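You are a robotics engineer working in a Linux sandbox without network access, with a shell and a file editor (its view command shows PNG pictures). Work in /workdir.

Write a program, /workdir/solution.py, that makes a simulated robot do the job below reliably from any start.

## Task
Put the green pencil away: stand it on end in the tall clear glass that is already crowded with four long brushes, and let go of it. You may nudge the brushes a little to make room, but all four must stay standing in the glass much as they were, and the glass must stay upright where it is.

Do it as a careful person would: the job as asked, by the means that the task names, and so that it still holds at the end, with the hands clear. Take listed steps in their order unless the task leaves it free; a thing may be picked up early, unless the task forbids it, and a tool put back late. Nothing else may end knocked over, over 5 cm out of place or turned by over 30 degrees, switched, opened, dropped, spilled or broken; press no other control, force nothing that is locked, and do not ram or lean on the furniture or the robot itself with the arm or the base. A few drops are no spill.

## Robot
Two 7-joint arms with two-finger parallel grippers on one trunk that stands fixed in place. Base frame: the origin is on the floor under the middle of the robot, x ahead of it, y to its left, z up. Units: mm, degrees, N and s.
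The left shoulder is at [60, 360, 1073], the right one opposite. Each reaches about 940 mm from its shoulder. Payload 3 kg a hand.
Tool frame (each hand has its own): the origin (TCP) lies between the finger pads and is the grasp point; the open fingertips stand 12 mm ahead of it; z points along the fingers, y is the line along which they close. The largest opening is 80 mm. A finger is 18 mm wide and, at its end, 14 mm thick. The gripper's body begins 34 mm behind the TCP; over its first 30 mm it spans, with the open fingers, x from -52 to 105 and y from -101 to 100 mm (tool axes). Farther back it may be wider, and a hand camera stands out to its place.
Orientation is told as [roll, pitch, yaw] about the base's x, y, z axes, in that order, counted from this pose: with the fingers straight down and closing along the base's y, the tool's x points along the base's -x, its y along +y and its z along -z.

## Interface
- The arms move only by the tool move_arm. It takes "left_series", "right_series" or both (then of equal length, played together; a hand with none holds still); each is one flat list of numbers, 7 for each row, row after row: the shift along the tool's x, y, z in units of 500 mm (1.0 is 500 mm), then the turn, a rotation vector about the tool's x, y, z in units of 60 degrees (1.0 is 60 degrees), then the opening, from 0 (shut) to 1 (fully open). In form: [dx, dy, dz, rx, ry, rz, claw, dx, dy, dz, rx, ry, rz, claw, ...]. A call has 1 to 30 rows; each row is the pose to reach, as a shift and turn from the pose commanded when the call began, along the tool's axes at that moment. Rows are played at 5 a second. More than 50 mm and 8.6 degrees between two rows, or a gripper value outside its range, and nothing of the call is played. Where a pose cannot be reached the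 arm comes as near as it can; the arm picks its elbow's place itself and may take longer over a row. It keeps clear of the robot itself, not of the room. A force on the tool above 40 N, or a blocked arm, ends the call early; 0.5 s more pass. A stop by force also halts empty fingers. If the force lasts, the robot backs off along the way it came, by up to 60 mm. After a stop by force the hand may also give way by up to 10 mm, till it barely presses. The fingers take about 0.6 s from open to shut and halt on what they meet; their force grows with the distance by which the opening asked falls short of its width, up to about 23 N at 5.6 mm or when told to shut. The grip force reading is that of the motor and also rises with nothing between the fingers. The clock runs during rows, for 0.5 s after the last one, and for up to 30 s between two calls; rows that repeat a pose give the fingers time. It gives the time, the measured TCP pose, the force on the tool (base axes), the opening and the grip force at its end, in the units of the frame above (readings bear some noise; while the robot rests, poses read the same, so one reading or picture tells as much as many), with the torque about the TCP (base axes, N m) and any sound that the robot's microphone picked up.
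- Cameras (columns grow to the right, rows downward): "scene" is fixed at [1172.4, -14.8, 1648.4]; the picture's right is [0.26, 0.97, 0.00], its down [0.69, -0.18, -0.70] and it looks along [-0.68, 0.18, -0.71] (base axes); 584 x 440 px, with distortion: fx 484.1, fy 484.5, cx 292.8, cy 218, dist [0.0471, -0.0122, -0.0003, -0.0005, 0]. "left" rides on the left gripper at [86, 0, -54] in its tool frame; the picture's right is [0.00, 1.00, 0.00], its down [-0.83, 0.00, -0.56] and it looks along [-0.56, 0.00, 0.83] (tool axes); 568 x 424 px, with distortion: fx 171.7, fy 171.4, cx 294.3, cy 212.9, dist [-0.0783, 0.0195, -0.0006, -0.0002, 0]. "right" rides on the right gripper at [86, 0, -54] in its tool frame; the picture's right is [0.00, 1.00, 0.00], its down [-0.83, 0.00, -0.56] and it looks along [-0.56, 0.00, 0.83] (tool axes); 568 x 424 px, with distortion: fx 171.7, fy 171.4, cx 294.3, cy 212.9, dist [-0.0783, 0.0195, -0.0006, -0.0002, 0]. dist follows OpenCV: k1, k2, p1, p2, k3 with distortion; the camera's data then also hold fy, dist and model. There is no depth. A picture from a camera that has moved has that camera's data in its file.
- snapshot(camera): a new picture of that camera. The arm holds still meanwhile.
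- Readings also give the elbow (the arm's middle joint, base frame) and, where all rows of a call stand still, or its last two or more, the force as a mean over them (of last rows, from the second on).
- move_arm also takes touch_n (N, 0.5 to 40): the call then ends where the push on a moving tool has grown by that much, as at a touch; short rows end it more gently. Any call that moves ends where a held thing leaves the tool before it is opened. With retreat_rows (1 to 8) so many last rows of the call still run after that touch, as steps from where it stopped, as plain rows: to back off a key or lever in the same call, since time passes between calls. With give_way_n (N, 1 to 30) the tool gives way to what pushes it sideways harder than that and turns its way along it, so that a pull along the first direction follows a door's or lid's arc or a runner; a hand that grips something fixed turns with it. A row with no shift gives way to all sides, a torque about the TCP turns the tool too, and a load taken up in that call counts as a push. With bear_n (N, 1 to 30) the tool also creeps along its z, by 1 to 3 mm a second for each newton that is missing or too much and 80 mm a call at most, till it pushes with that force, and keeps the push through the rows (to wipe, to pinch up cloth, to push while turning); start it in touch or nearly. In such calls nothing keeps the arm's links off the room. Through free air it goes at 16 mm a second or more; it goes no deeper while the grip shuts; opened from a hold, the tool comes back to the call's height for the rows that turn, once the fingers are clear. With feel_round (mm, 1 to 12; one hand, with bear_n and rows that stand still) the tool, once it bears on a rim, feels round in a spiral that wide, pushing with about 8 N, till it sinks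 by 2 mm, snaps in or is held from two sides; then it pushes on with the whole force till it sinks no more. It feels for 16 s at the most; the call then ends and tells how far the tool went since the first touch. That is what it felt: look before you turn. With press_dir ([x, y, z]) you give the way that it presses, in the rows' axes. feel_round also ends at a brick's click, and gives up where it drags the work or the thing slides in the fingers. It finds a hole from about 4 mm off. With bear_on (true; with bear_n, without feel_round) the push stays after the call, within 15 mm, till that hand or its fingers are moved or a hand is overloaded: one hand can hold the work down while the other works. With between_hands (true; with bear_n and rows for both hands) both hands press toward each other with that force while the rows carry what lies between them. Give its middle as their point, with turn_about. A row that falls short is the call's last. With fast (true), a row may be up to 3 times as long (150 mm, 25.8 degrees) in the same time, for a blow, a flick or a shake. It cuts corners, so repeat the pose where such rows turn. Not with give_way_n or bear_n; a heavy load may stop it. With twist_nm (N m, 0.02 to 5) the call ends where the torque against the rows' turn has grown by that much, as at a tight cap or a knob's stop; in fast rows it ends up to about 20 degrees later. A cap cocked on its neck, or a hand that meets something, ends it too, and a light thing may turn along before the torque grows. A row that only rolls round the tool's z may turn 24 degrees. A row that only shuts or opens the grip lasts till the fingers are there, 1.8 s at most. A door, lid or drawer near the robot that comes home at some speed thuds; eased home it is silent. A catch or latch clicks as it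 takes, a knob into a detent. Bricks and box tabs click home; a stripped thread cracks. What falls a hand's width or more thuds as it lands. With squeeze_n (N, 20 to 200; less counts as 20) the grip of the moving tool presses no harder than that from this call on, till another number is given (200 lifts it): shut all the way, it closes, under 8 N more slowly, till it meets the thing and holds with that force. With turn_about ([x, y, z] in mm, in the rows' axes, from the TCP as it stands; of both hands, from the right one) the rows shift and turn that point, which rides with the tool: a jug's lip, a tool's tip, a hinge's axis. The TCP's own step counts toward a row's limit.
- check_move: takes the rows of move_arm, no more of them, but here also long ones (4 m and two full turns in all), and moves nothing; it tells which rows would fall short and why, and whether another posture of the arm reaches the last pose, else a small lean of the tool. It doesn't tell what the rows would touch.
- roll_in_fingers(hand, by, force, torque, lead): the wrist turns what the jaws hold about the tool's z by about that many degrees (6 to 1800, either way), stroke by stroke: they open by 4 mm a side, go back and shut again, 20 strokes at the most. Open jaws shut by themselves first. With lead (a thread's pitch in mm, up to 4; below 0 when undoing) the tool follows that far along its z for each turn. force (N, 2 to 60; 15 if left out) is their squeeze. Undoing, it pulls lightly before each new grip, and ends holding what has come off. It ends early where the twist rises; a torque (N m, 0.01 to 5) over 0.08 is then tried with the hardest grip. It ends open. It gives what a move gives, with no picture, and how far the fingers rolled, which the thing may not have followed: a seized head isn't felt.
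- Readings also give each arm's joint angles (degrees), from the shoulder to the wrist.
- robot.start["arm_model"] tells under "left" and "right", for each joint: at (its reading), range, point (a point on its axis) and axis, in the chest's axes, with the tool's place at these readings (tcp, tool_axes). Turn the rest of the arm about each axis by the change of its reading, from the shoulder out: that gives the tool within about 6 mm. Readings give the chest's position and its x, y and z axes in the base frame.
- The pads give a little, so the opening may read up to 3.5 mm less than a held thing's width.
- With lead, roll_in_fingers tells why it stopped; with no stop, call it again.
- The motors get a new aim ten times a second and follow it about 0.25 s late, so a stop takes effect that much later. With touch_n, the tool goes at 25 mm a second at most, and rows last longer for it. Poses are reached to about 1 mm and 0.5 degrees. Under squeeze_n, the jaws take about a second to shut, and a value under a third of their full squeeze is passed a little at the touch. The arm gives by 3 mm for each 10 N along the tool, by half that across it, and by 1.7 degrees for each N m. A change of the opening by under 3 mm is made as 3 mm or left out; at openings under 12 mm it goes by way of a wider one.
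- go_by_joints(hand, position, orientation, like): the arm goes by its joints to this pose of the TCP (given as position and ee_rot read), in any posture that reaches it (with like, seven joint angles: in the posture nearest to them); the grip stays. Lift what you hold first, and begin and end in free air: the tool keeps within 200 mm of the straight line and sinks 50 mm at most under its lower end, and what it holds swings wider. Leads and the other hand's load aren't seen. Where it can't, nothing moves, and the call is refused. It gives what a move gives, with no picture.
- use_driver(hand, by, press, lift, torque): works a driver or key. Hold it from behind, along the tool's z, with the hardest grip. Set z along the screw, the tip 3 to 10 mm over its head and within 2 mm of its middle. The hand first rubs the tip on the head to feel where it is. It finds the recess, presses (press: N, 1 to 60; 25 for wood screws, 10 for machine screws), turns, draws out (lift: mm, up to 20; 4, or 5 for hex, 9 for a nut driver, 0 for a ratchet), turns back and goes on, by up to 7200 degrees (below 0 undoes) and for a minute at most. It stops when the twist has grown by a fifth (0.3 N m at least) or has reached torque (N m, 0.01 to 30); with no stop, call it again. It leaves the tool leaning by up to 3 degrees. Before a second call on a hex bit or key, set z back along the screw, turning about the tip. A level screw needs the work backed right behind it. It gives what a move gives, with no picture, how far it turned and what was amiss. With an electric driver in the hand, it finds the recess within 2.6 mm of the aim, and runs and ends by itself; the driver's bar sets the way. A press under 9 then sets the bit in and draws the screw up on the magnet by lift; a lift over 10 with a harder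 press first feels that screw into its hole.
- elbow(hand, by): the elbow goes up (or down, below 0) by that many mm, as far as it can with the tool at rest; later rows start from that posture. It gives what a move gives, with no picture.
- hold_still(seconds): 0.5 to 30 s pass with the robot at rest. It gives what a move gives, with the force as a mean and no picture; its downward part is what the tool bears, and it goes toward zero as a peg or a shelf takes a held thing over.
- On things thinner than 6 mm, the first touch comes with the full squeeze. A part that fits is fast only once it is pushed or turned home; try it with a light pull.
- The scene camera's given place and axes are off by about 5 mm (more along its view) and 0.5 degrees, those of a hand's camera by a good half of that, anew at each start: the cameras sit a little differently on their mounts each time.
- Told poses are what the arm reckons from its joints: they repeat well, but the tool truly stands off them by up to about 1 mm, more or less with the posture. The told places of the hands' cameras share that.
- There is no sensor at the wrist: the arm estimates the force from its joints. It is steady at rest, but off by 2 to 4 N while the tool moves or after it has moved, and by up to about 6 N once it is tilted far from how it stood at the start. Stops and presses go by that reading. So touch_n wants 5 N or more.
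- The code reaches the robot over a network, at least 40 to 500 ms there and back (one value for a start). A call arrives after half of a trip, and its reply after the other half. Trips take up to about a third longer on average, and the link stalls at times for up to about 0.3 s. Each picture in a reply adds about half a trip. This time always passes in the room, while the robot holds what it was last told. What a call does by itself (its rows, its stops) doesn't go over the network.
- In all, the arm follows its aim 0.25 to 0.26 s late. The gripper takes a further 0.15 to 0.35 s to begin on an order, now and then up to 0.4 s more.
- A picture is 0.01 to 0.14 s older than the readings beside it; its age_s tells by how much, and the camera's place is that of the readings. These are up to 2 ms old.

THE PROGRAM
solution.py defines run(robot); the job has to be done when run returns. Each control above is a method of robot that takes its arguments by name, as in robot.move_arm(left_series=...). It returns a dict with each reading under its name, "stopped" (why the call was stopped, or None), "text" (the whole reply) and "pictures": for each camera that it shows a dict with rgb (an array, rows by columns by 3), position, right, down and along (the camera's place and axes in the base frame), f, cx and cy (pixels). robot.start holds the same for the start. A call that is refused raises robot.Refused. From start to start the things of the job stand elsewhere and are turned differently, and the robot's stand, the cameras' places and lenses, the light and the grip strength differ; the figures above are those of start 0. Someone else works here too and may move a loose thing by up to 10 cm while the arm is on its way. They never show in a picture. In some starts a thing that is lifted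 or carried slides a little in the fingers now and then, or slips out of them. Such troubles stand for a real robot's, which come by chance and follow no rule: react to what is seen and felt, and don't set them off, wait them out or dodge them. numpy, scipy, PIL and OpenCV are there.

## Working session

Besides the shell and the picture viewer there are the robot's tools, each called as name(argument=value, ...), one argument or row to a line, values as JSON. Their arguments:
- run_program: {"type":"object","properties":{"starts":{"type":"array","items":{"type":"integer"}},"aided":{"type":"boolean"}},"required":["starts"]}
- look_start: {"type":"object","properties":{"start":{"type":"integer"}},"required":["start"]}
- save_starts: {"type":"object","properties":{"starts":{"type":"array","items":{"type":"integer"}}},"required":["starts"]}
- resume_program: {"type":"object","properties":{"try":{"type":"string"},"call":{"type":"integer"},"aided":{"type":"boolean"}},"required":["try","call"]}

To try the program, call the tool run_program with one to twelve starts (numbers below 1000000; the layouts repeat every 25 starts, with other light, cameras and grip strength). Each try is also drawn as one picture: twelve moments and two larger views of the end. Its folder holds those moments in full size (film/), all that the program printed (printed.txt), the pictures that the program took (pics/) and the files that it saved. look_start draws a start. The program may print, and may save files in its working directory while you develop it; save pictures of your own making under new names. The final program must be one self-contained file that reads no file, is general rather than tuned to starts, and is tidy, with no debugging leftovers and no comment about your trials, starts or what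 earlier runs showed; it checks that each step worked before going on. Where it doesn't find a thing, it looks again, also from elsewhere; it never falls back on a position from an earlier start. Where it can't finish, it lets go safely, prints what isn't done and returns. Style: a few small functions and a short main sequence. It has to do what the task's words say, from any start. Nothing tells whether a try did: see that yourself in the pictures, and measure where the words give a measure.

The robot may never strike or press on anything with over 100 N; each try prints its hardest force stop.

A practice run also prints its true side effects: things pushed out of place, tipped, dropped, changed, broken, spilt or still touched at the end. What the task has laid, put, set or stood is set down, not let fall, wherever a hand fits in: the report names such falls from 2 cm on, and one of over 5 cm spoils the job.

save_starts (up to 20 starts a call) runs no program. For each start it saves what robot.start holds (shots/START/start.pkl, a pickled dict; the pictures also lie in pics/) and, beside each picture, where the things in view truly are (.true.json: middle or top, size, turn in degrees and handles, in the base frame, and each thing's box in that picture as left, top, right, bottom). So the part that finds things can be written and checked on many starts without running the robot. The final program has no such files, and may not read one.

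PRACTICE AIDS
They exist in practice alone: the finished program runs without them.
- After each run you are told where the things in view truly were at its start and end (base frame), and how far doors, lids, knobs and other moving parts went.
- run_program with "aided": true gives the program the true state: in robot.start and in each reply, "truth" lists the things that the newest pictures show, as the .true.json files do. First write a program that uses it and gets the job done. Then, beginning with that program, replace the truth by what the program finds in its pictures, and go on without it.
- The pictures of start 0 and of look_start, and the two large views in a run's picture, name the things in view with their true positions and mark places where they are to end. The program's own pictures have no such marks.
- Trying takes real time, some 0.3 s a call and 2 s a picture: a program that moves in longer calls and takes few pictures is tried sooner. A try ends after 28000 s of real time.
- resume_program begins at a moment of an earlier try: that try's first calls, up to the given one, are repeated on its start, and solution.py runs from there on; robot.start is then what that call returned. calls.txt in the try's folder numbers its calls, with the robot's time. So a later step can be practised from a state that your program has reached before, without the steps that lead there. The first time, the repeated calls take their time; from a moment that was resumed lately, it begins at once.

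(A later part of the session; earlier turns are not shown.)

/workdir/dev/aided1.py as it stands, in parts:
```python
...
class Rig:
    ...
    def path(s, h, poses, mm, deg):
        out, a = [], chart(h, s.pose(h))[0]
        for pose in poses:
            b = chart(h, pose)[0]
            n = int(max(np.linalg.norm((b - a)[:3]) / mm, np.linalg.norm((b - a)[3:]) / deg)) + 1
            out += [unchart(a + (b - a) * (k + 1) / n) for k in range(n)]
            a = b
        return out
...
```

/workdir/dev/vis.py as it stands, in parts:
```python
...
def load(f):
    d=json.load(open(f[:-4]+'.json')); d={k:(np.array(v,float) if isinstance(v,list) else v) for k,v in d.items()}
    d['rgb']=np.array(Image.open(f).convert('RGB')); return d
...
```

View /tmp/a.png

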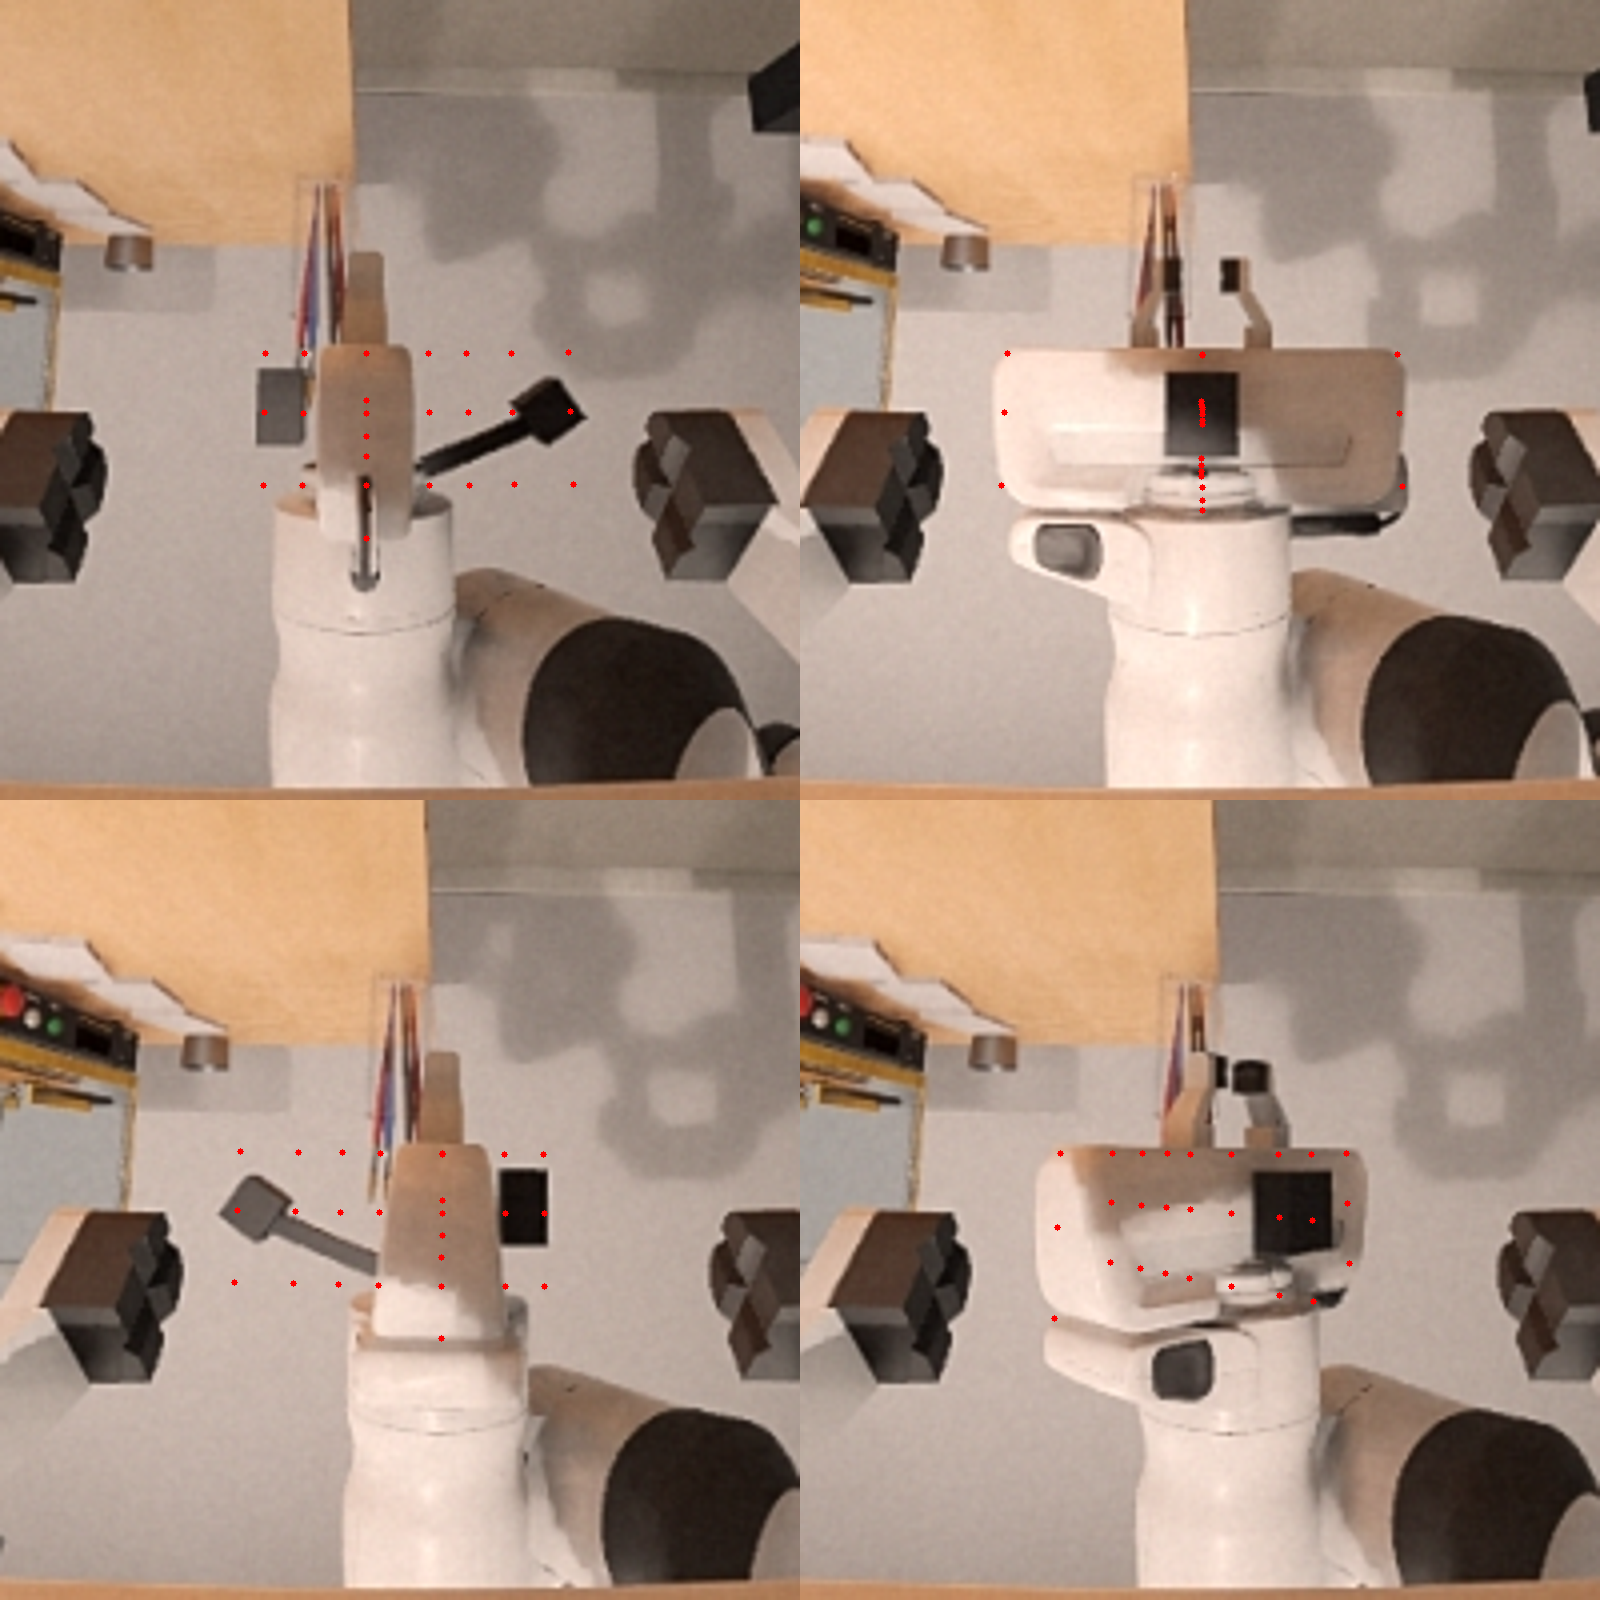

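```bash
cd /workdir; cat > dev/geo.py <<'E'
from collections import namedtuple
from itertools import product

import cv2
import numpy as np
from scipy.spatial.transform import Rotation

UP = np.array([0., 0., 1.])
FINGERS_DOWN = np.diag([-1., 1., -1.])
SIDE = {'left': 1, 'right': -1}
BENCH = 800.
FLOOR, RIM, TIPS = BENCH + 13.5, BENCH + 150, BENCH + 240
LENGTH, HOLD = 172., 13.
HAND = np.array([[[-9, -22, -6], [9, 22, 12]], [[-11, -34, -34], [11, 34, -6]], [[-24, -102, -50], [24, 102, -34]],
                 [[-32, -104, -100], [32, 104, -50]], [[-53, -20, -82], [-30, 20, -42]], [[72, -17, -82], [110, 17, -45]],
                 [[30, -8, -100], [72, 8, -66]], [[-50, -100, -135], [50, 100, -100]], [[-55, -55, -270], [55, 55, -135]]], float)

Pose = namedtuple('Pose', 'p R')
Pencil = namedtuple('Pencil', 'end along')
Glass = namedtuple('Glass', 'centre brushes')
Placing = namedtuple('Placing', 'cost hand slant pose info')

def unit(v): return np.asarray(v, float) / np.linalg.norm(v)
def level(deg): return np.array([np.cos(np.radians(deg)), np.sin(np.radians(deg)), 0.])
def heading(v): return np.degrees(np.arctan2(v[1], v[0]))
def wrap(deg): return (deg + 180) % 360 - 180
def shoulder(hand): return np.array([60., 360. * SIDE[hand], 1073.])
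def turn(v): return Rotation.from_rotvec(v, degrees=True).as_matrix()
def raised(pose, mm): return Pose(pose.p + mm * UP, pose.R)

def grip_pose(point, along, toward, slant, camera=-1):
    c, s = np.cos(np.radians(slant)), np.sin(np.radians(slant))
    x, z = camera * (c * along - s * toward), c * toward + s * along
    return Pose(point - (12 * c + 9 * s - 4) * toward, np.c_[x, np.cross(z, x), z])

def chart(hand, pose):
    z = pose.R[:, 2]
    swing = np.cross(-UP, z)
    swing *= np.degrees(np.arccos(np.clip(-z[2], -1, 1))) / max(np.linalg.norm(swing), 1e-9)
    ahead = heading(pose.p - shoulder(hand))
    wrist = wrap(SIDE[hand] * (heading(-(turn(-swing) @ pose.R)[:, 0]) - ahead) + 45) - 45
    return np.r_[pose.p, swing[:2], ahead + SIDE[hand] * wrist]

def wrist_turn(hand, pose): return SIDE[hand] * (chart(hand, pose)[5] - heading(pose.p - shoulder(hand)))

def stretch(hand, pose):
    x, y, z = (shoulder(hand) - pose.p) @ pose.R
    return np.hypot(z + 207, np.hypot(x, y) - 88)

def hand_gap(pose, points):
    q = ((points - pose.p) @ pose.R)[:, None]
    return np.linalg.norm(np.maximum(np.maximum(HAND[:, 0] - q, q - HAND[:, 1]), 0), axis=2).min()

def pencil_gap(pencil, points):
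    s = np.clip((points - pencil.end) @ pencil.along, 0, LENGTH)
    return np.linalg.norm(points - pencil.end - s[:, None] * pencil.along, axis=1).min() - 4

def true_pencil(truth):
    for t in truth:
        if t['name'] == 'pencil':
            return Pencil(np.array(t['centre']) - 86 * level(t['yaw']), level(t['yaw']))

def true_glass(truth):
    t = [t for t in truth if t['name'] == 'tall glass'][0]
    c = np.array([*t['centre'][:2], 0.]); pts = []
    for (r0, a0), (r1, a1) in [((14, 18), (31, 17)), ((14, 50), (31, 47)), ((15, 100), (30, 96)), ((10, 200), (39, 116))]:
        pts.append([c + r0 * level(a0 + t['yaw']) + FLOOR * UP, c + r1 * level(a1 + t['yaw']) + TIPS * UP])
    return Glass(c, np.array(pts))

def brush_points(glass, start=0., n=24):
    return np.concatenate([foot + np.linspace(start, 1, n)[:, None] * (tip - foot) for foot, tip in glass.brushes])

def placings(glass, camera=-1):
    tops = brush_points(glass, .65, 9)
    swept = np.concatenate([tops] + [glass.brushes[:, 1] - drop * UP for drop in range(10, 120, 10)])
    rim = np.array([glass.centre + 31 * level(a) + RIM * UP for a in range(0, 360, 15)])
    found = []
    for side, out in product(range(0, 360, 15), (11, 19)):
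        foot = glass.centre + 8 * level(side) + FLOOR * UP
        along = unit((8 - out) * level(side) + (FLOOR - RIM) * UP)
        pencil = Pencil(foot - LENGTH * along, along)
        room = pencil_gap(pencil, brush_points(glass)) - 3
        if room < 4: continue
        for way, slant in product(range(0, 360, 10), (10, 20)):
            toward = unit(level(way) - along * (level(way) @ along))
            pose = grip_pose(pencil.end + HOLD * along, along, toward, slant, camera)
            gap = hand_gap(pose, swept) - 4
            if gap < 0: continue
            for hand in SIDE:
                far = max(stretch(hand, pose), stretch(hand, raised(pose, 160)))
                bend = abs(wrap(way - heading(pose.p - shoulder(hand))))
                wrist = wrist_turn(hand, pose)
                if far < 708 and -200 < wrist < 115:
                    cost = -min(gap, 14) - min(room, 8) / 2 + max(0, far - 670) / 6 + max(0, 55 - bend - slant) / 5 + out / 8 - slant / 20
                    found.append(Placing(cost, hand, slant, pose, dict(way=way, side=side, out=out, gap=round(gap), room=round(room), far=round(far), bend=round(bend), wrist=round(wrist), rim=round(hand_gap(pose, rim)))))
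    return sorted(found, key=lambda p: p.cost)
E
python3 - <<'E'
import sys,json,time; sys.path.insert(0,'dev')
from geo import *
for i in range(15):
    tr=json.load(open(f'shots/{i}/pics/000_scene.true.json'))['things']
    g=true_glass(tr); t=time.time()
    plans=placings(g)
    print(i,len(plans),[(round(float(p.cost),1),p.hand,p.slant,p.info) for p in plans[:1]],round(time.time()-t,1))
for xy in [(650,0),(770,0),(860,0),(770,230),(860,230),(800,450)]:
    row=[]
    for free in range(-90,91,30):
        g=true_glass([dict(name='tall glass',centre=[*xy,875],yaw=free-254)])
        p=placings(g); row.append(p[0].info['gap'] if p else None)
    print(xy,row)
E
```

```text
0 84 [(-17.2, 'left', 20, {'way': 250, 'side': 135, 'out': 11, 'gap': 16, 'room': 7, 'far': 666, 'bend': 122, 'wrist': 57, 'rim': 10})] 0.1
1 232 [(-17.1, 'left', 20, {'way': 30, 'side': 270, 'out': 11, 'gap': 16, 'room': 7, 'far': 504, 'bend': 45, 'wrist': -136, 'rim': 9})] 0.1
2 259 [(-17.0, 'left', 20, {'way': 30, 'side': 285, 'out': 11, 'gap': 14, 'room': 7, 'far': 526, 'bend': 42, 'wrist': -139, 'rim': 10})] 0.1
3 256 [(-15.7, 'left', 20, {'way': 20, 'side': 225, 'out': 19, 'gap': 15, 'room': 7, 'far': 481, 'bend': 33, 'wrist': -149, 'rim': 9})] 0.1
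4 13 [(-3.9, 'left', 10, {'way': 260, 'side': 45, 'out': 19, 'gap': 5, 'room': 6, 'far': 683, 'bend': 81, 'wrist': 101, 'rim': 11})] 0.1
5 27 [(-16.3, 'right', 10, {'way': 100, 'side': 345, 'out': 11, 'gap': 14, 'room': 7, 'far': 671, 'bend': 80, 'wrist': 101, 'rim': 11})] 0.1
6 197 [(-16.0, 'right', 20, {'way': 0, 'side': 210, 'out': 19, 'gap': 19, 'room': 7, 'far': 660, 'bend': 37, 'wrist': -141, 'rim': 9})] 0.1
7 103 [(-15.0, 'left', 10, {'way': 290, 'side': 195, 'out': 19, 'gap': 15, 'room': 6, 'far': 628, 'bend': 61, 'wrist': 115, 'rim': 10})] 0.1
8 62 [(-15.7, 'left', 20, {'way': 60, 'side': 330, 'out': 19, 'gap': 15, 'room': 6, 'far': 646, 'bend': 67, 'wrist': -116, 'rim': 9})] 0.1
9 48 [(-16.8, 'right', 20, {'way': 110, 'side': 0, 'out': 11, 'gap': 15, 'room': 6, 'far': 668, 'bend': 84, 'wrist': 97, 'rim': 10})] 0.1
10 105 [(-16.0, 'left', 20, {'way': 280, 'side': 195, 'out': 19, 'gap': 15, 'room': 7, 'far': 617, 'bend': 72, 'wrist': 105, 'rim': 9})] 0.1
11 191 [(-16.1, 'left', 20, {'way': 280, 'side': 195, 'out': 19, 'gap': 15, 'room': 7, 'far': 503, 'bend': 65, 'wrist': 111, 'rim': 9})] 0.1
12 106 [(-16.1, 'right', 20, {'way': 90, 'side': 300, 'out': 19, 'gap': 18, 'room': 7, 'far': 657, 'bend': 71, 'wrist': 110, 'rim': 9})] 0.1
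13 34 [(-12.4, 'left', 20, {'way': 80, 'side': 345, 'out': 19, 'gap': 13, 'room': 5, 'far': 680, 'bend': 92, 'wrist': -92, 'rim': 9})] 0.1
14 169 [(-17.1, 'left', 20, {'way': 280, 'side': 165, 'out': 11, 'gap': 16, 'room': 7, 'far': 513, 'bend': 73, 'wrist': 106, 'rim': 10})] 0.1
(650, 0) [13, 15, 13, 12, 14, 15, 15]
(770, 0) [16, 14, 16, 3, 10, 14, 17]
(860, 0) [14, 1, None, None, None, 3, 10]
(770, 230) [15, 14, 3, 3, 8, 14, 17]
(860, 230) [14, 7, None, None, 7, 11, 20]
(800, 450) [15, 14, 12, None, 3, 10, 18]
```

```bash
cd /workdir; grep -B1 "PROBE cam" runs/004_start0/printed.txt | grep -o "\] .* est .* open\|PROBE [a-z0-9]*" | sed 's/.*got//' | paste - - | head -12; python3 - <<'E'
import re
s=open('dev/geo.py').read()
a=s.index('HAND = ');b=s.index('Pose = ')
s=s[:a]+'''HAND = np.array([[[-9, -21, -8], [9, 21, 12]], [[-10, -25, -14], [10, 25, -8]], [[-10, -29, -20], [10, 29, -14]],
                 [[-11, -33, -34], [11, 33, -20]], [[-22, -102, -50], [22, 102, -34]],
                 [[-32, -104, -100], [32, 104, -50]], [[-53, -20, -82], [-30, 20, -42]], [[72, -17, -82], [110, 17, -45]],
                 [[30, -8, -100], [72, 8, -66]], [[-50, -100, -135], [50, 100, -100]], [[-55, -55, -270], [55, 55, -135]]], float)

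'''+s[b:]
a=s.index('def chart');b=s.index('def stretch')
s=s[:a]+'''def wrist_turn(hand, pose):
    x, y, _ = (shoulder(hand) + 450 * UP - pose.p) @ pose.R
    return wrap(SIDE[hand] * heading((x, y)) + 45) - 45

def chart(hand, pose):
    z = pose.R[:, 2]
    swing = np.cross(-UP, z)
    swing *= np.degrees(np.arccos(np.clip(-z[2], -1, 1))) / max(np.linalg.norm(swing), 1e-9)
    near = heading(pose.p - shoulder(hand)) + SIDE[hand] * wrist_turn(hand, pose)
    return np.r_[pose.p, swing[:2], near + wrap(heading(-(turn(-swing) @ pose.R)[:, 0]) - near)]

def unchart(c): return Pose(c[:3], turn([c[3], c[4], 0]) @ turn(c[5] * UP) @ FINGERS_DOWN)

'''+s[b:]
s=s.replace("for side, out in product(range(0, 360, 15), (11, 19)):","for side, (low, out) in product(range(0, 360, 15), ((8, 11), (8, 18), (2, 19), (0, 22))):").replace("8 * level(side) + FLOOR","low * level(side) + FLOOR").replace("(8 - out)","(low - out)").replace("(10, 20)):","(0, 10, 20)):").replace("range(0, 360, 10), (0","range(0, 360, 6), (0").replace("out=out,","out=out,low=low,").replace("far < 708","far < 712")
open('dev/geo.py','w').write(s)
E
python3 - <<'E'
import sys,json,time; sys.path.insert(0,'dev')
from geo import *
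for i in range(15):
    tr=json.load(open(f'shots/{i}/pics/000_scene.true.json'))['things']
    g=true_glass(tr); t=time.time()
    plans=placings(g)
    print(i,len(plans),[(round(float(p.cost),1),p.hand,p.slant,p.info) for p in plans[:1]],round(time.time()-t,1))
for xy in [(650,0),(770,0),(820,0),(860,0),(770,230),(860,230),(800,450)]:
    row=[]
    for free in range(-60,61,15):
        g=true_glass([dict(name='tall glass',centre=[*xy,875],yaw=free-254)])
        p=placings(g); row.append(max(q.info['gap'] for q in p) if p else None)
    print(xy,row)
E
```

```text
 [10.7, 43.2, 4.8, 95.9, 25.9, 38.8, 84.2] est 108 590 open	PROBE camup20
 [1.6, 44.8, 12.5, 95.7, 41.0, 41.2, 68.3] est 108 586 open	PROBE camup35
 [-3.6, 46.8, 16.2, 94.7, 49.8, 45.5, 59.2] est 108 586 open	PROBE camup45
 [-7.8, 49.4, 18.8, 93.2, 56.7, 50.9, 52.1] est 108 589 open	PROBE camup55
 [-13.8, 52.8, 22.4, 91.5, 64.9, 61.0, 44.4] est 108 593 open	PROBE camup70
 [-6.4, 46.3, 24.0, 96.5, 4.2, 36.5, -83.2] est -72 591 open	PROBE camdown20
 [-16.7, 50.2, 33.5, 97.5, 17.1, 35.2, -98.3] est -72 586 open	PROBE camdown35
 [-29.0, 54.9, 44.9, 97.6, 31.1, 40.6, -113.9] est -72 582 open	PROBE camdown55
 [-35.9, 60.0, 51.2, 96.4, 38.1, 47.7, -121.2] est -72 584 open	PROBE camdown70
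0 440 [(-17.2, 'left', 20, {'way': 252, 'side': 135, 'out': 11, 'low': 8, 'gap': 17, 'room': 7, 'far': 659, 'bend': 120, 'wrist': 38, 'rim': 10})] 0.2
1 1061 [(-17.1, 'left', 20, {'way': 24, 'side': 270, 'out': 11, 'low': 8, 'gap': 16, 'room': 7, 'far': 492, 'bend': 39, 'wrist': -53, 'rim': 10})] 0.2
2 977 [(-17.0, 'left', 20, {'way': 30, 'side': 285, 'out': 11, 'low': 8, 'gap': 15, 'room': 7, 'far': 526, 'bend': 42, 'wrist': -56, 'rim': 10})] 0.2
3 1144 [(-16.2, 'left', 20, {'way': 306, 'side': 225, 'out': 18, 'low': 8, 'gap': 15, 'room': 7, 'far': 499, 'bend': 42, 'wrist': 49, 'rim': 10})] 0.2
4 65 [(-9.1, 'left', 10, {'way': 264, 'side': 30, 'out': 18, 'low': 8, 'gap': 9, 'room': 4, 'far': 671, 'bend': 77, 'wrist': 59, 'rim': 10})] 0.2
5 251 [(-17.0, 'right', 20, {'way': 96, 'side': 345, 'out': 11, 'low': 8, 'gap': 15, 'room': 7, 'far': 662, 'bend': 76, 'wrist': 59, 'rim': 10})] 0.2
6 883 [(-16.1, 'right', 20, {'way': 0, 'side': 210, 'out': 18, 'low': 8, 'gap': 18, 'room': 7, 'far': 662, 'bend': 37, 'wrist': -55, 'rim': 9})] 0.2
7 600 [(-17.2, 'left', 20, {'way': 312, 'side': 210, 'out': 11, 'low': 8, 'gap': 14, 'room': 7, 'far': 591, 'bend': 39, 'wrist': 57, 'rim': 10})] 0.2
8 224 [(-16.0, 'left', 20, {'way': 66, 'side': 345, 'out': 18, 'low': 8, 'gap': 15, 'room': 6, 'far': 666, 'bend': 73, 'wrist': -64, 'rim': 10})] 0.2
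9 387 [(-16.8, 'right', 20, {'way': 102, 'side': 0, 'out': 11, 'low': 8, 'gap': 15, 'room': 6, 'far': 639, 'bend': 76, 'wrist': 58, 'rim': 10})] 0.2
10 558 [(-17.0, 'left', 20, {'way': 300, 'side': 195, 'out': 11, 'low': 8, 'gap': 14, 'room': 7, 'far': 567, 'bend': 52, 'wrist': 57, 'rim': 10})] 0.2
11 948 [(-17.1, 'left', 20, {'way': 300, 'side': 195, 'out': 11, 'low': 8, 'gap': 14, 'room': 7, 'far': 457, 'bend': 46, 'wrist': 50, 'rim': 10})] 0.2
12 607 [(-17.1, 'right', 20, {'way': 60, 'side': 300, 'out': 11, 'low': 8, 'gap': 17, 'room': 7, 'far': 570, 'bend': 40, 'wrist': 58, 'rim': 9})] 0.2
13 226 [(-15.9, 'left', 20, {'way': 78, 'side': 0, 'out': 18, 'low': 8, 'gap': 15, 'room': 6, 'far': 670, 'bend': 89, 'wrist': -58, 'rim': 9})] 0.2
14 806 [(-17.1, 'left', 20, {'way': 270, 'side': 165, 'out': 11, 'low': 8, 'gap': 15, 'room': 7, 'far': 551, 'bend': 83, 'wrist': 50, 'rim': 10})] 0.2
(650, 0) [26, 25, 24, 20, 19, 16, 19, 25, 26]
(770, 0) [25, 20, 19, 16, 7, 8, 10, 15, 21]
(820, 0) [21, 19, 16, 5, 4, 8, 8, 11, 17]
(860, 0) [19, 18, 7, None, None, 5, 8, 9, 13]
(770, 230) [20, 19, 12, 5, 7, 8, 10, 14, 21]
(860, 230) [18, 9, None, None, None, 5, 8, 9, 13]
(800, 450) [22, 19, 18, 11, 1, 5, 8, 9, 13]
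```

```bash
cd /workdir; sed '/^def placings/,$d' dev/geo.py > dev/aided2.py; cat >> dev/aided2.py <<'E'
CLEAR = 1120.
Plan = namedtuple('Plan', 'hand grip route')

def between(hand, poses, mm, deg):
    out = []
    for a, b in zip(poses, poses[1:]):
        a, b = chart(hand, a), chart(hand, b)
        n = int(max(np.linalg.norm((b - a)[:3]) / mm, np.linalg.norm((b - a)[3:]) / deg)) + 1
        out += [unchart(a + (b - a) * (k + 1) / n) for k in range(n)]
    return out

def aloft(hand, pose, z=CLEAR):
    p = np.array([*pose.p[:2], z])
    while stretch(hand, Pose(p, pose.R)) > 700:
        p = p + 5 * level(heading(shoulder(hand) - p))
    return Pose(p, pose.R)

def in_tool(pose, pencil): return Pencil((pencil.end - pose.p) @ pose.R, pencil.along @ pose.R)
def in_room(pose, pencil): return Pencil(pose.p + pose.R @ pencil.end, pose.R @ pencil.along)

def arm_gap(hand, pose, points):
    knuckle = pose.p - 207 * pose.R[:, 2]
    back = unit(shoulder(hand) + 250 * UP - knuckle)
    wrist = knuckle + 88 * unit(back - pose.R[:, 2] * (back @ pose.R[:, 2]))
    return pencil_gap(Pencil(wrist, back), points) - 85

def path_gap(hand, poses, glass, held=None):
    wall = [glass.centre + 30 * level(a) + z * UP for a in range(0, 360, 30) for z in np.linspace(BENCH, RIM, 8)]
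    points = np.r_[wall, brush_points(glass, .65, 6)]
    gap = 100
    for pose in poses[:1] + between(hand, poses, 20, 8):
        gap = min(gap, hand_gap(pose, points), arm_gap(hand, pose, points))
        if held:
            pencil = in_room(pose, held)
            gap = min(gap, pencil_gap(pencil, points), 3 * (pencil.end[2] + LENGTH * pencil.along[2] - BENCH))
    return gap

def placings(glass):
    tops = brush_points(glass, .65, 9)
    swept = np.concatenate([tops] + [glass.brushes[:, 1] - drop * UP for drop in range(10, 120, 10)])
    found = []
    for side, (low, out) in product(range(0, 360, 15), ((8, 11), (8, 18), (2, 19), (0, 22))):
        foot = glass.centre + low * level(side) + FLOOR * UP
        along = unit((low - out) * level(side) + (FLOOR - RIM) * UP)
        pencil = Pencil(foot - LENGTH * along, along)
        room = pencil_gap(pencil, brush_points(glass)) - 3
        if room < 3: continue
        for way, slant in product(range(0, 360, 6), (0, 10, 20)):
            toward = unit(level(way) - along * (level(way) @ along))
            pose = grip_pose(pencil.end + HOLD * along, along, toward, slant)
            gap = hand_gap(pose, swept) - 4
            for hand in SIDE:
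                far = max(stretch(hand, pose), stretch(hand, raised(pose, 160)))
                bend = abs(wrap(way - heading(pose.p - shoulder(hand))))
                if far < 712 and bend > 25 and gap > -3:
                    cost = -min(gap, 14) - min(room, 8) + max(0, far - 670) / 6 + max(0, 55 - bend) / 5 + out / 8 - slant / 20
                    found.append(Placing(cost, hand, slant, pose, dict(way=way, side=side, out=out, low=low, gap=round(gap), room=round(room), far=round(far), bend=round(bend))))
    found.sort(key=lambda p: p.cost)
    best = {}
    for p in found:
        if p.cost < found[0].cost + 3: best.setdefault((p.hand, p.slant, p.info['way'] // 12), p)
    return list(best.values())

def handy(hand, pose, limit=708):
    return max(stretch(hand, pose), stretch(hand, raised(pose, 70))) < limit and -195 < wrist_turn(hand, pose) < 105

def approach(hand, grip): return [aloft(hand, grip), raised(grip, 70), grip]

def direct_plans(pencil, glass, options):
    for placing in options:
        hand = placing.hand
        grip = grip_pose(pencil.end + HOLD * pencil.along, pencil.along, -UP, placing.slant)
        if not handy(hand, grip) or path_gap(hand, approach(hand, grip), glass) < 20: continue
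        hover = raised(placing.pose, 155)
        stage = Pose(hover.p, hover.R @ turn([0, 30, 0]))
        for via in ([], [raised(grip, 150)], [raised(grip, 70), aloft(hand, grip)]):
            route = [raised(grip, 40), *via, stage]
            if path_gap(hand, route, glass, in_tool(grip, pencil)) > 15 and max(stretch(hand, p) for p in between(hand, route, 50, 15)) < 714:
                yield Plan(hand, grip, route + [hover, placing.pose]), placing
                break

def relay_plans(pencil, glass, options, room):
    grips = []
    for hand, way, s, slant, skew in product(SIDE, (1, -1), (86, 55, 25), (0, 12, 24), (0, 25, -25, 50, -50)):
        point = pencil.end + (86 + way * (s - 86)) * pencil.along
        grip = grip_pose(point, way * turn(skew * UP) @ pencil.along, -UP, slant)
        if handy(hand, grip, 712):
            lying = Pencil(point + turn(skew * UP) @ (pencil.end - point), turn(skew * UP) @ pencil.along)
            gap = path_gap(hand, approach(hand, grip), glass)
            if gap > 5:
                cost = (86 - s) / 6 + slant / 4 + abs(skew) + max(0, stretch(hand, grip) - 685) + 2 * max(0, 35 - gap) + 10 * (hand != options[0].hand)
                grips.append((cost, hand, grip, in_tool(grip, lying), (s, way, slant, skew, round(gap))))
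    lies = []
    for x, y, a in product(range(625, 851, 25), range(-400, 501, 50), range(0, 360, 15)):
        lie = Pencil(np.array([x, y, BENCH + 4]) - 86 * level(a), level(a))
        grip = grip_pose(lie.end + HOLD * lie.along, lie.along, -UP, options[0].slant)
        hand = options[0].hand
        space = min(room(lie.end + s * lie.along) for s in (-20, 30, 86, 130, 172))
        if space > 30 and handy(hand, grip, 690) and -170 < wrist_turn(hand, grip) < 80 and pencil_gap(lie, glass.centre[None] + BENCH * UP) > 110:
            lies.append((np.linalg.norm(chart(hand, grip)[:2] - options[0].pose.p[:2]) / 10 + abs(chart(hand, grip)[5] - chart(hand, options[0].pose)[5]) / 10 - min(space, 80) / 2, lie))
    for _, hand, grip, held, info in sorted(grips, key=lambda g: g[0])[:12]:
        ranked = []
        for cost, lie in lies:
            R = turn(wrap(heading(lie.along) - heading(grip.R @ held.along)) * UP) @ grip.R
            lay = Pose(lie.end - R @ held.end, R)
            if handy(hand, lay, 700):
                ranked.append((cost + np.linalg.norm(lay.p - grip.p) / 20 + abs(chart(hand, lay)[5] - chart(hand, grip)[5]) / 20, lay, lie))
        ranked = [r for r in sorted(ranked, key=lambda r: r[0])[:60]]
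        for high in (False, True):
            for _, lay, lie in ranked:
                via = [raised(grip, 70), aloft(hand, grip), aloft(hand, lay), raised(lay, 70)] if high else []
                route = [raised(grip, 30), *via, raised(lay, 30)]
                if path_gap(hand, route[1:] if high else route, glass, held) > 15 and path_gap(hand, approach(hand, lay), glass) > 25 and next(direct_plans(lie, glass, options), None):
                    yield Plan(hand, grip, route + [lay]), (info, high, lie)

class Mishap(Exception): pass

class Rig:
    def __init__(s, robot):
        s.robot, s.now, s.claw = robot, robot.start, {'left': 1., 'right': 1.}
        s.truth = robot.start['truth']; s.seen = None
    def pose(s, h):
        return Pose(np.array(s.now[h + '_position'], float), Rotation.from_euler('xyz', s.now[h + '_ee_rot'], degrees=True).as_matrix() @ FINGERS_DOWN)
    def series(s, h, path):
        p0, R0 = s.pose(h)
        return {h + '_series': [float(v) for p, R in path for v in (*(p - p0) @ R0 / 500, *Rotation.from_matrix(R0.T @ R).as_rotvec(degrees=True) / 60, s.claw[h])]}
    def reaches(s, h, poses):
        path = between(h, [s.pose(h), *poses], 300, 45)
        t = s.robot.check_move(**s.series(h, path))['text']
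        print('   check', len(path), t[:200])
        return 'every row is in reach' in t
    def move(s, h, *poses, mm=35, deg=6, name='', **kw):
        path = between(h, [s.pose(h), *poses], mm, deg)
        for k in range(0, len(path), 24):
            s.now = s.robot.move_arm(**s.series(h, path[k:k + 24]), **kw)
            if s.now['stopped']: break
        p, R = s.pose(h)
        print('move', name, h, p, 'err', (p - poses[-1][0]).round(1), round(np.degrees(Rotation.from_matrix(R.T @ poses[-1][1]).magnitude()), 1), s.now['stopped'] and s.now['stopped'][:110], np.round(s.now[h + '_joint angles']), 'est', round(wrist_turn(h, s.pose(h))), round(stretch(h, s.pose(h))), 'open', s.now[h + '_opening'], 't', s.now['t'])
        s.log(h)
        if s.now['stopped'] and not kw: raise Mishap(s.now['stopped'])
    def grip(s, h, mm):
        s.claw[h] = mm / 80
        s.now = s.robot.move_arm(**s.series(h, [s.pose(h)] * 4))
        print('grip', s.now[h + '_opening'], s.now[h + '_finger_force'], s.now['stopped']); s.log(h)
    def look(s, cam, name=''):
        r = s.robot.snapshot(camera=cam); s.truth = r['truth']
        LOG.append(dict(name=name, cam=cam, pic=r['pictures'][cam], truth=r['truth'], pose=tuple(s.pose(cam)) if cam in SIDE else None, t=s.now['t'], opening=s.now.get(cam + '_opening')))
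        return r['pictures'][cam]
    def log(s, h):
        extra = [l for l in s.now['text'].split('\n') if l.split(':')[0].split('_')[0].split(' ')[0] not in ('t', 'left', 'right', 'chest', 'stopped')]
        if extra: print('    TEXT', extra)
        things = s.now.get('truth', [])
        t = [t for t in things if t['name'] == 'pencil']
        state = [(x['centre'][:2]) for x in things if x['name'] in ('tall glass', 'art brush')]
        if len(state) == 5:
            if s.seen is not None and np.abs(np.array(state) - s.seen).max() > 1.5: print('    GLASS CHANGED', s.seen.tolist(), state)
            s.seen = np.array(state)
        if t and s.claw[h] == 0:
            t = t[0]; pose = s.pose(h); c = (np.array(t['centre']) - pose.p) @ pose.R
            print('    in hand: centre', c.round(1), 'dist', np.hypot(c[0], c[2]).round(1), t['centre'], t['foot_top_z'])
LOG = []

def park(rig, h):
    rig.claw[h] = 1.
    rig.move(h, aloft(h, rig.pose(h), max(CLEAR, rig.pose(h).p[2])), Pose(np.array([500., 420 * SIDE[h], 1150]), turn(-35 * SIDE[h] * UP) @ FINGERS_DOWN), mm=45, deg=8, name='park')

def survey(rig, name):
    centre = true_glass(rig.truth).centre
    h = min(SIDE, key=lambda h: np.linalg.norm(centre - shoulder(h)))
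    for swing in (-50, 0, 50):
        way = heading(centre - shoulder(h)) + swing
        rig.move(h, aloft(h, Pose(centre - 40 * level(way), turn(way * UP) @ FINGERS_DOWN)), mm=45, deg=8, name='survey')
        rig.look(h, name)
    return h

def pick(rig, plan, pencil):
    h, grip = plan.hand, plan.grip
    rig.claw[h] = 36 / 80
    rig.move(h, aloft(h, grip), mm=45, deg=8, name='aloft'); rig.look(h, 'aloft')
    check(rig, pencil)
    rig.move(h, raised(grip, 70), name='pre'); rig.look(h, 'pre')
    check(rig, pencil)
    rig.move(h, raised(grip, 6), mm=20)
    rig.move(h, raised(grip, -5), mm=3, touch_n=5, name='touch')
    rig.move(h, raised(rig.pose(h), 1))
    rig.grip(h, 0); rig.look(h, 'gripped')
    if rig.now[h + '_opening'] < 4: raise Mishap('missed')

def check(rig, pencil):
    now = true_pencil(rig.truth)
    if now and np.linalg.norm(now.end - pencil.end) > 4:
        print('PENCIL MOVED', pencil, now); raise Mishap('moved')

def run(robot):
    import pickle
    np.set_printoptions(suppress=True, precision=1, linewidth=200)
    rig = Rig(robot)
    try:
        for h in SIDE: park(rig, h)
        for c in ('left', 'right', 'scene'): rig.look(c, 'park')
        last = survey(rig, 'survey')
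        for attempt in range(7):
            rig.look('scene', 'scene')
            glass, pencil = true_glass(rig.truth), true_pencil(rig.truth)
            if pencil is None:
                rig.look(last, 'extra'); pencil = true_pencil(rig.truth)
            print('PENCIL', pencil, 'GLASS', glass.centre)
            if pencil is None or not 790 < pencil.end[2] < 850: break
            options = placings(glass)
            def other_away(h):
                nonlocal last
                if last != h: park(rig, last)
                last = h
                return True
            plan, info = next(((p, i) for p, i in direct_plans(pencil, glass, options) if other_away(p.hand) and rig.reaches(p.hand, approach(p.hand, p.grip) + p.route)), (None, None))
            try:
                if plan:
                    h = plan.hand
                    print('DIRECT', h, info.slant, info.info, len(plan.route))
                    pick(rig, plan, pencil)
                    rig.move(h, plan.route[0], mm=15, name='lift'); rig.look(h, 'lifted')
                    *via, stage, hover, seat = plan.route[1:]
                    rig.move(h, *via, stage, name='stage'); rig.look(h, 'stage')
                    rig.move(h, hover, name='hover'); rig.look(h, 'hover')
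                    rig.move(h, raised(seat, 100), mm=12); rig.look(h, 'entered')
                    rig.move(h, raised(seat, 10), mm=12)
                    rig.move(h, raised(seat, -2), mm=3, touch_n=5, name='seat'); rig.look('scene', 'seat')
                    rig.grip(h, 15)
                    rig.move(h, raised(seat, 40), mm=8); rig.move(h, hover, stage)
                    last = survey(rig, 'final') if other_away(min(SIDE, key=lambda h: np.linalg.norm(glass.centre - shoulder(h)))) else None
                    break
                plan, info = next((p, i) for p, i in relay_plans(pencil, glass, options, lambda p: p[0] - EDGE(glass, pencil)) if other_away(p.hand) and rig.reaches(p.hand, approach(p.hand, p.grip) + p.route))
                h = plan.hand
                print('RELAY', h, info)
                pick(rig, plan, pencil)
                rig.move(h, plan.route[0], mm=15, name='lift')
                rig.move(h, *plan.route[1:-1], name='carry'); rig.look(h, 'carried')
                rig.move(h, raised(plan.route[-1], 6), mm=12)
                rig.move(h, raised(plan.route[-1], -4), mm=3, touch_n=5, name='lay')
                rig.move(h, raised(rig.pose(h), 1))
                rig.grip(h, 25)
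                rig.move(h, *approach(h, plan.route[-1])[1::-1])
            except Mishap as why:
                print('MISHAP', why)
                rig.grip(h, 25)
                rig.move(h, raised(rig.pose(h), 30), aloft(h, rig.pose(h), max(CLEAR, rig.pose(h).p[2] + 30)))
        park(rig, last)
    finally:
        pickle.dump(LOG, open('log.pkl', 'wb'))

def EDGE(glass, pencil): return min(660, glass.centre[0] - 40, pencil.end[0] - 20, (pencil.end + LENGTH * pencil.along)[0] - 20)
E
cp dev/aided2.py solution.py; python3 - <<'E'
import sys,json,time; sys.path.insert(0,'dev')
from aided2 import *
np.set_printoptions(suppress=True, precision=1, linewidth=200)
for i in range(15):
    tr=json.load(open(f'shots/{i}/pics/000_scene.true.json'))['things']
    g=true_glass(tr); pe=true_pencil(tr); t=time.time()
    o=placings(g)
    d=next(direct_plans(pe,g,o),None)
    if d: print(i,len(o),'direct',d[0].hand,len(d[0].route),d[1].info,round(time.time()-t,1))
    else:
        r=next(relay_plans(pe,g,o,lambda p:p[0]-EDGE(g,pe)),None)
        print(i,len(o),'relay',r and (r[0].hand,r[1]),round(time.time()-t,1))
E
```

```text
0 14 relay None 180.1
1 14 relay ('left', ((86, -1, 24, 0, 42), True, Pencil(end=array([775., 586., 804.]), along=array([-0., -1.,  0.])))) 1.4
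2 13 relay None 143.4
3 8 direct left 5 {'way': 288, 'side': 210, 'out': 18, 'low': 8, 'gap': 14, 'room': 6, 'far': 542, 'bend': 61} 0.4
4 6 relay ('right', ((86, -1, 12, 0, 46), False, Pencil(end=array([702.7, -16.9, 804. ]), along=array([ 0.3, -1. ,  0. ])))) 1.0
5 10 relay ('right', ((86, -1, 12, 0, 46), True, Pencil(end=array([ 689.2, -239.2,  804. ]), along=array([ 0.7, -0.7,  0. ])))) 1.7
6 10 relay ('right', ((86, -1, 0, 0, 100), False, Pencil(end=array([752.7, -16.9, 804. ]), along=array([ 0.3, -1. ,  0. ])))) 1.0
7 10 direct left 6 {'way': 288, 'side': 210, 'out': 18, 'low': 8, 'gap': 15, 'room': 7, 'far': 642, 'bend': 63} 0.4
8 10 relay ('left', ((86, -1, 12, 0, 100), False, Pencil(end=array([768. , 124.5, 804. ]), along=array([-0.5, -0.9,  0. ])))) 1.1
9 12 relay ('right', ((25, -1, 12, 0, 34), False, Pencil(end=array([ 797.3, -433.1,  804. ]), along=array([-0.3,  1. ,  0. ])))) 0.9
10 14 relay ('right', ((86, 1, 0, 0, 100), False, Pencil(end=array([752.7,  33.1, 804. ]), along=array([ 0.3, -1. ,  0. ])))) 1.0
11 18 relay ('right', ((86, 1, 0, 0, 100), False, Pencil(end=array([732. ,  24.5, 804. ]), along=array([ 0.5, -0.9,  0. ])))) 1.5
12 13 direct left 6 {'way': 18, 'side': 300, 'out': 18, 'low': 8, 'gap': 14, 'room': 7, 'far': 676, 'bend': 51} 0.5
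13 3 relay ('left', ((86, 1, 0, 0, 22), False, Pencil(end=array([727.7,  83.1, 804. ]), along=array([ 0.3, -1. ,  0. ])))) 0.8
14 18 relay ('left', ((25, 1, 24, -25, 33), False, Pencil(end=array([766.9,  72.3, 804. ]), along=array([ 1. , -0.3,  0. ])))) 2.7
```

```bash
cd /workdir; python3 - <<'E'
s=open('dev/aided2.py').read()
a=s.index("        hover = raised(placing.pose, 155)");b=s.index("def relay_plans")
s=s[:a]+'''        hover = raised(placing.pose, 155)
        stage = aloft(hand, Pose(hover.p, hover.R @ turn([0, 30, 0])), 1200)
        if path_gap(hand, [stage, hover], glass, in_tool(grip, pencil)) > 6:
            yield Plan(hand, grip, [raised(grip, 70), aloft(hand, grip), stage, hover, placing.pose]), placing

'''+s[b:]
s=s.replace("[:60]]","[:15]]").replace("[:12]:","[:6]:")
open('dev/aided2.py','w').write(s)
E
cp dev/aided2.py solution.py; cat > /tmp/t.py <<'E'
import sys,json,time; sys.path.insert(0,'dev')
from aided2 import *
np.set_printoptions(suppress=True, precision=1, linewidth=200)
for i in range(15):
    tr=json.load(open(f'shots/{i}/pics/000_scene.true.json'))['things']
    g=true_glass(tr); pe=true_pencil(tr); t=time.time()
    o=placings(g)
    d=next(direct_plans(pe,g,o),None)
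    if d: print(i,len(o),'direct',d[0].hand,len(d[0].route),d[1].info,round(time.time()-t,1))
    else:
        r=next(relay_plans(pe,g,o,lambda p:p[0]-EDGE(g,pe)),None)
        print(i,len(o),'relay',r and (r[0].hand,r[1]),round(time.time()-t,1))
E
python3 /tmp/t.py
```

```text
0 14 direct left 5 {'way': 276, 'side': 135, 'out': 18, 'low': 8, 'gap': 18, 'room': 7, 'far': 568, 'bend': 97} 0.3
1 14 relay ('left', ((86, -1, 24, 0, 42), True, Pencil(end=array([772.3, 533.1, 804. ]), along=array([-0.3, -1. ,  0. ])))) 0.9
2 13 relay ('right', ((86, -1, 12, 0, 100), False, Pencil(end=array([775.,  36., 804.]), along=array([-0., -1.,  0.])))) 0.9
3 8 direct left 5 {'way': 288, 'side': 210, 'out': 18, 'low': 8, 'gap': 14, 'room': 6, 'far': 542, 'bend': 61} 0.3
4 6 relay ('right', ((86, -1, 12, 0, 46), False, Pencil(end=array([702.7, -16.9, 804. ]), along=array([ 0.3, -1. ,  0. ])))) 1.0
5 10 relay None 5.2
6 10 relay ('right', ((86, -1, 0, 0, 100), False, Pencil(end=array([752.7,  33.1, 804. ]), along=array([ 0.3, -1. ,  0. ])))) 0.9
7 10 direct left 5 {'way': 282, 'side': 195, 'out': 18, 'low': 8, 'gap': 17, 'room': 6, 'far': 656, 'bend': 69} 0.4
8 10 relay ('left', ((86, -1, 12, 0, 100), False, Pencil(end=array([768. , 124.5, 804. ]), along=array([-0.5, -0.9,  0. ])))) 1.1
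9 12 relay None 4.6
10 14 relay ('right', ((86, 1, 0, 0, 100), False, Pencil(end=array([752.7,  33.1, 804. ]), along=array([ 0.3, -1. ,  0. ])))) 1.0
11 18 relay ('right', ((86, 1, 0, 0, 100), False, Pencil(end=array([757. , -25.5, 804. ]), along=array([ 0.5, -0.9,  0. ])))) 1.1
12 13 direct right 5 {'way': 84, 'side': 300, 'out': 18, 'low': 8, 'gap': 18, 'room': 7, 'far': 637, 'bend': 65} 0.3
13 3 relay ('left', ((86, 1, 0, 0, 22), False, Pencil(end=array([772.3,  83.1, 804. ]), along=array([-0.3, -1. ,  0. ])))) 0.8
14 18 relay None 1.9
```

```bash
cd /workdir; cat > /tmp/t2.py <<'E'
import sys,json,time; sys.path.insert(0,'dev')
from aided2 import *
np.set_printoptions(suppress=True, precision=1, linewidth=200)
for i in (4,5,9,14):
    tr=json.load(open(f'shots/{i}/pics/000_scene.true.json'))['things']
    g=true_glass(tr); pe=true_pencil(tr)
    o=placings(g)
    for p in o[:6]:
        hover=raised(p.pose,155); stage=aloft(p.hand,Pose(hover.p,hover.R@turn([0,30,0])),1200)
        grip=grip_pose(pe.end+HOLD*pe.along,pe.along,-UP,p.slant)
        print(i,p.hand,p.slant,p.info,round(path_gap(p.hand,[stage,hover],g,in_tool(grip,pe))),stage.p-hover.p,round(stretch(p.hand,Pose(hover.p+70*UP,hover.R))))
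    for hand, way, s, slant, skew in product(SIDE, (1, -1), (86, 55, 25), (0, 12, 24), (0,)):
        point = pe.end + (86 + way * (s - 86)) * pe.along
        grip = grip_pose(point, way * turn(skew * UP) @ pe.along, -UP, slant)
        if handy(hand, grip, 712) and i!=4: print('    ',hand,way,s,slant,round(path_gap(hand, approach(hand, grip), g)),round(stretch(hand,grip)))
E
python3 /tmp/t2.py
```

```text
4 left 10 {'way': 264, 'side': 30, 'out': 18, 'low': 8, 'gap': 9, 'room': 4, 'far': 671, 'bend': 77} 21 [ 0.   0.  73.3] 682
4 left 0 {'way': 264, 'side': 30, 'out': 18, 'low': 8, 'gap': 9, 'room': 4, 'far': 672, 'bend': 77} 21 [ 0.   0.  73.3] 673
4 left 20 {'way': 270, 'side': 30, 'out': 18, 'low': 8, 'gap': 8, 'room': 4, 'far': 657, 'bend': 71} 23 [ 0.   0.  73.3] 670
4 left 20 {'way': 276, 'side': 45, 'out': 22, 'low': 0, 'gap': 8, 'room': 3, 'far': 635, 'bend': 66} 18 [ 0.   0.  75.6] 648
4 left 10 {'way': 276, 'side': 45, 'out': 22, 'low': 0, 'gap': 8, 'room': 3, 'far': 629, 'bend': 66} 18 [ 0.   0.  75.5] 636
4 left 0 {'way': 276, 'side': 45, 'out': 22, 'low': 0, 'gap': 8, 'room': 3, 'far': 630, 'bend': 66} 18 [ 0.   0.  75.3] 627
5 right 20 {'way': 96, 'side': 345, 'out': 11, 'low': 8, 'gap': 15, 'room': 7, 'far': 662, 'bend': 76} 3 [ 0.   0.  72.6] 676
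5 right 20 {'way': 90, 'side': 345, 'out': 11, 'low': 8, 'gap': 14, 'room': 7, 'far': 641, 'bend': 70} 3 [ 0.   0.  72.6] 655
5 right 10 {'way': 96, 'side': 345, 'out': 11, 'low': 8, 'gap': 14, 'room': 7, 'far': 656, 'bend': 76} 3 [ 0.   0.  72.6] 667
5 right 20 {'way': 78, 'side': 345, 'out': 18, 'low': 8, 'gap': 19, 'room': 7, 'far': 612, 'bend': 59} 0 [ 0.  0. 73.] 626
5 right 10 {'way': 78, 'side': 345, 'out': 18, 'low': 8, 'gap': 19, 'room': 7, 'far': 603, 'bend': 59} 0 [ 0.  0. 73.] 614
5 right 10 {'way': 84, 'side': 345, 'out': 18, 'low': 8, 'gap': 20, 'room': 7, 'far': 622, 'bend': 65} -1 [ 0.  0. 73.] 633
     left 1 86 0 23 630
     left 1 86 12 2 674
     left 1 55 0 0 661
     left 1 55 12 0 705
     left 1 25 0 0 691
     left -1 86 0 23 630
     left -1 86 12 46 592
     left -1 86 24 65 561
     left -1 55 0 54 599
     left -1 55 12 77 561
     left -1 55 24 96 531
     left -1 25 0 84 570
     left -1 25 12 100 531
     left -1 25 24 100 502
     right 1 86 0 24 665
     right 1 86 12 -1 689
     right 1 55 0 0 682
     right 1 55 12 -27 708
     right 1 25 0 -20 700
     right -1 86 0 24 665
     right -1 86 12 46 644
     right -1 86 24 65 627
     right -1 55 0 54 648
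     right -1 55 12 77 628
     right -1 55 24 96 613
     right -1 25 0 84 633
     right -1 25 12 100 615
     right -1 25 24 100 600
9 right 20 {'way': 102, 'side': 0, 'out': 11, 'low': 8, 'gap': 15, 'room': 6, 'far': 639, 'bend': 76} 3 [ 0.   0.  72.6] 653
9 right 20 {'way': 108, 'side': 0, 'out': 11, 'low': 8, 'gap': 16, 'room': 6, 'far': 661, 'bend': 82} -1 [ 0.   0.  72.6] 675
9 right 10 {'way': 108, 'side': 0, 'out': 11, 'low': 8, 'gap': 15, 'room': 6, 'far': 656, 'bend': 82} -1 [ 0.   0.  72.6] 667
9 right 10 {'way': 102, 'side': 345, 'out': 11, 'low': 8, 'gap': 14, 'room': 6, 'far': 631, 'bend': 76} 2 [ 0.   0.  72.6] 643
9 right 20 {'way': 84, 'side': 0, 'out': 18, 'low': 8, 'gap': 16, 'room': 6, 'far': 589, 'bend': 58} 1 [ 0.   0.  72.8] 604
9 right 10 {'way': 84, 'side': 0, 'out': 18, 'low': 8, 'gap': 15, 'room': 6, 'far': 580, 'bend': 58} 1 [ 0.   0.  72.9] 592
     left 1 55 24 -16 707
     left 1 25 12 -16 709
     left 1 25 24 0 696
     right -1 86 0 -13 705
     right -1 86 12 0 691
     right -1 86 24 0 681
     right -1 55 0 0 694
     right -1 55 12 5 682
     right -1 55 24 23 673
     right -1 25 0 11 685
     right -1 25 12 34 674
     right -1 25 24 53 667
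14 left 20 {'way': 270, 'side': 165, 'out': 11, 'low': 8, 'gap': 15, 'room': 7, 'far': 551, 'bend': 83} 3 [ 0.   0.  72.6] 568
14 left 20 {'way': 276, 'side': 165, 'out': 11, 'low': 8, 'gap': 16, 'room': 7, 'far': 528, 'bend': 77} -1 [ 0.   0.  72.6] 546
14 left 20 {'way': 288, 'side': 165, 'out': 11, 'low': 8, 'gap': 15, 'room': 7, 'far': 485, 'bend': 65} 0 [ 0.   0.  72.7] 503
14 left 10 {'way': 276, 'side': 165, 'out': 11, 'low': 8, 'gap': 15, 'room': 7, 'far': 523, 'bend': 77} -1 [ 0.   0.  72.6] 537
14 left 10 {'way': 288, 'side': 165, 'out': 11, 'low': 8, 'gap': 15, 'room': 7, 'far': 478, 'bend': 65} 0 [ 0.   0.  72.7] 493
14 left 20 {'way': 246, 'side': 165, 'out': 18, 'low': 8, 'gap': 15, 'room': 7, 'far': 631, 'bend': 107} 3 [ 0.   0.  72.8] 648
     left 1 86 0 -60 694
     left 1 86 12 -33 691
     left 1 55 0 -35 692
     left 1 55 12 -8 691
     left 1 25 0 -11 691
     left 1 25 12 16 691
     left -1 86 0 -60 694
     left -1 86 12 -84 699
     left -1 86 24 -78 707
     left -1 55 0 -85 697
     left -1 55 12 -82 704
     left -1 25 0 -81 702
     left -1 25 12 -60 710
```

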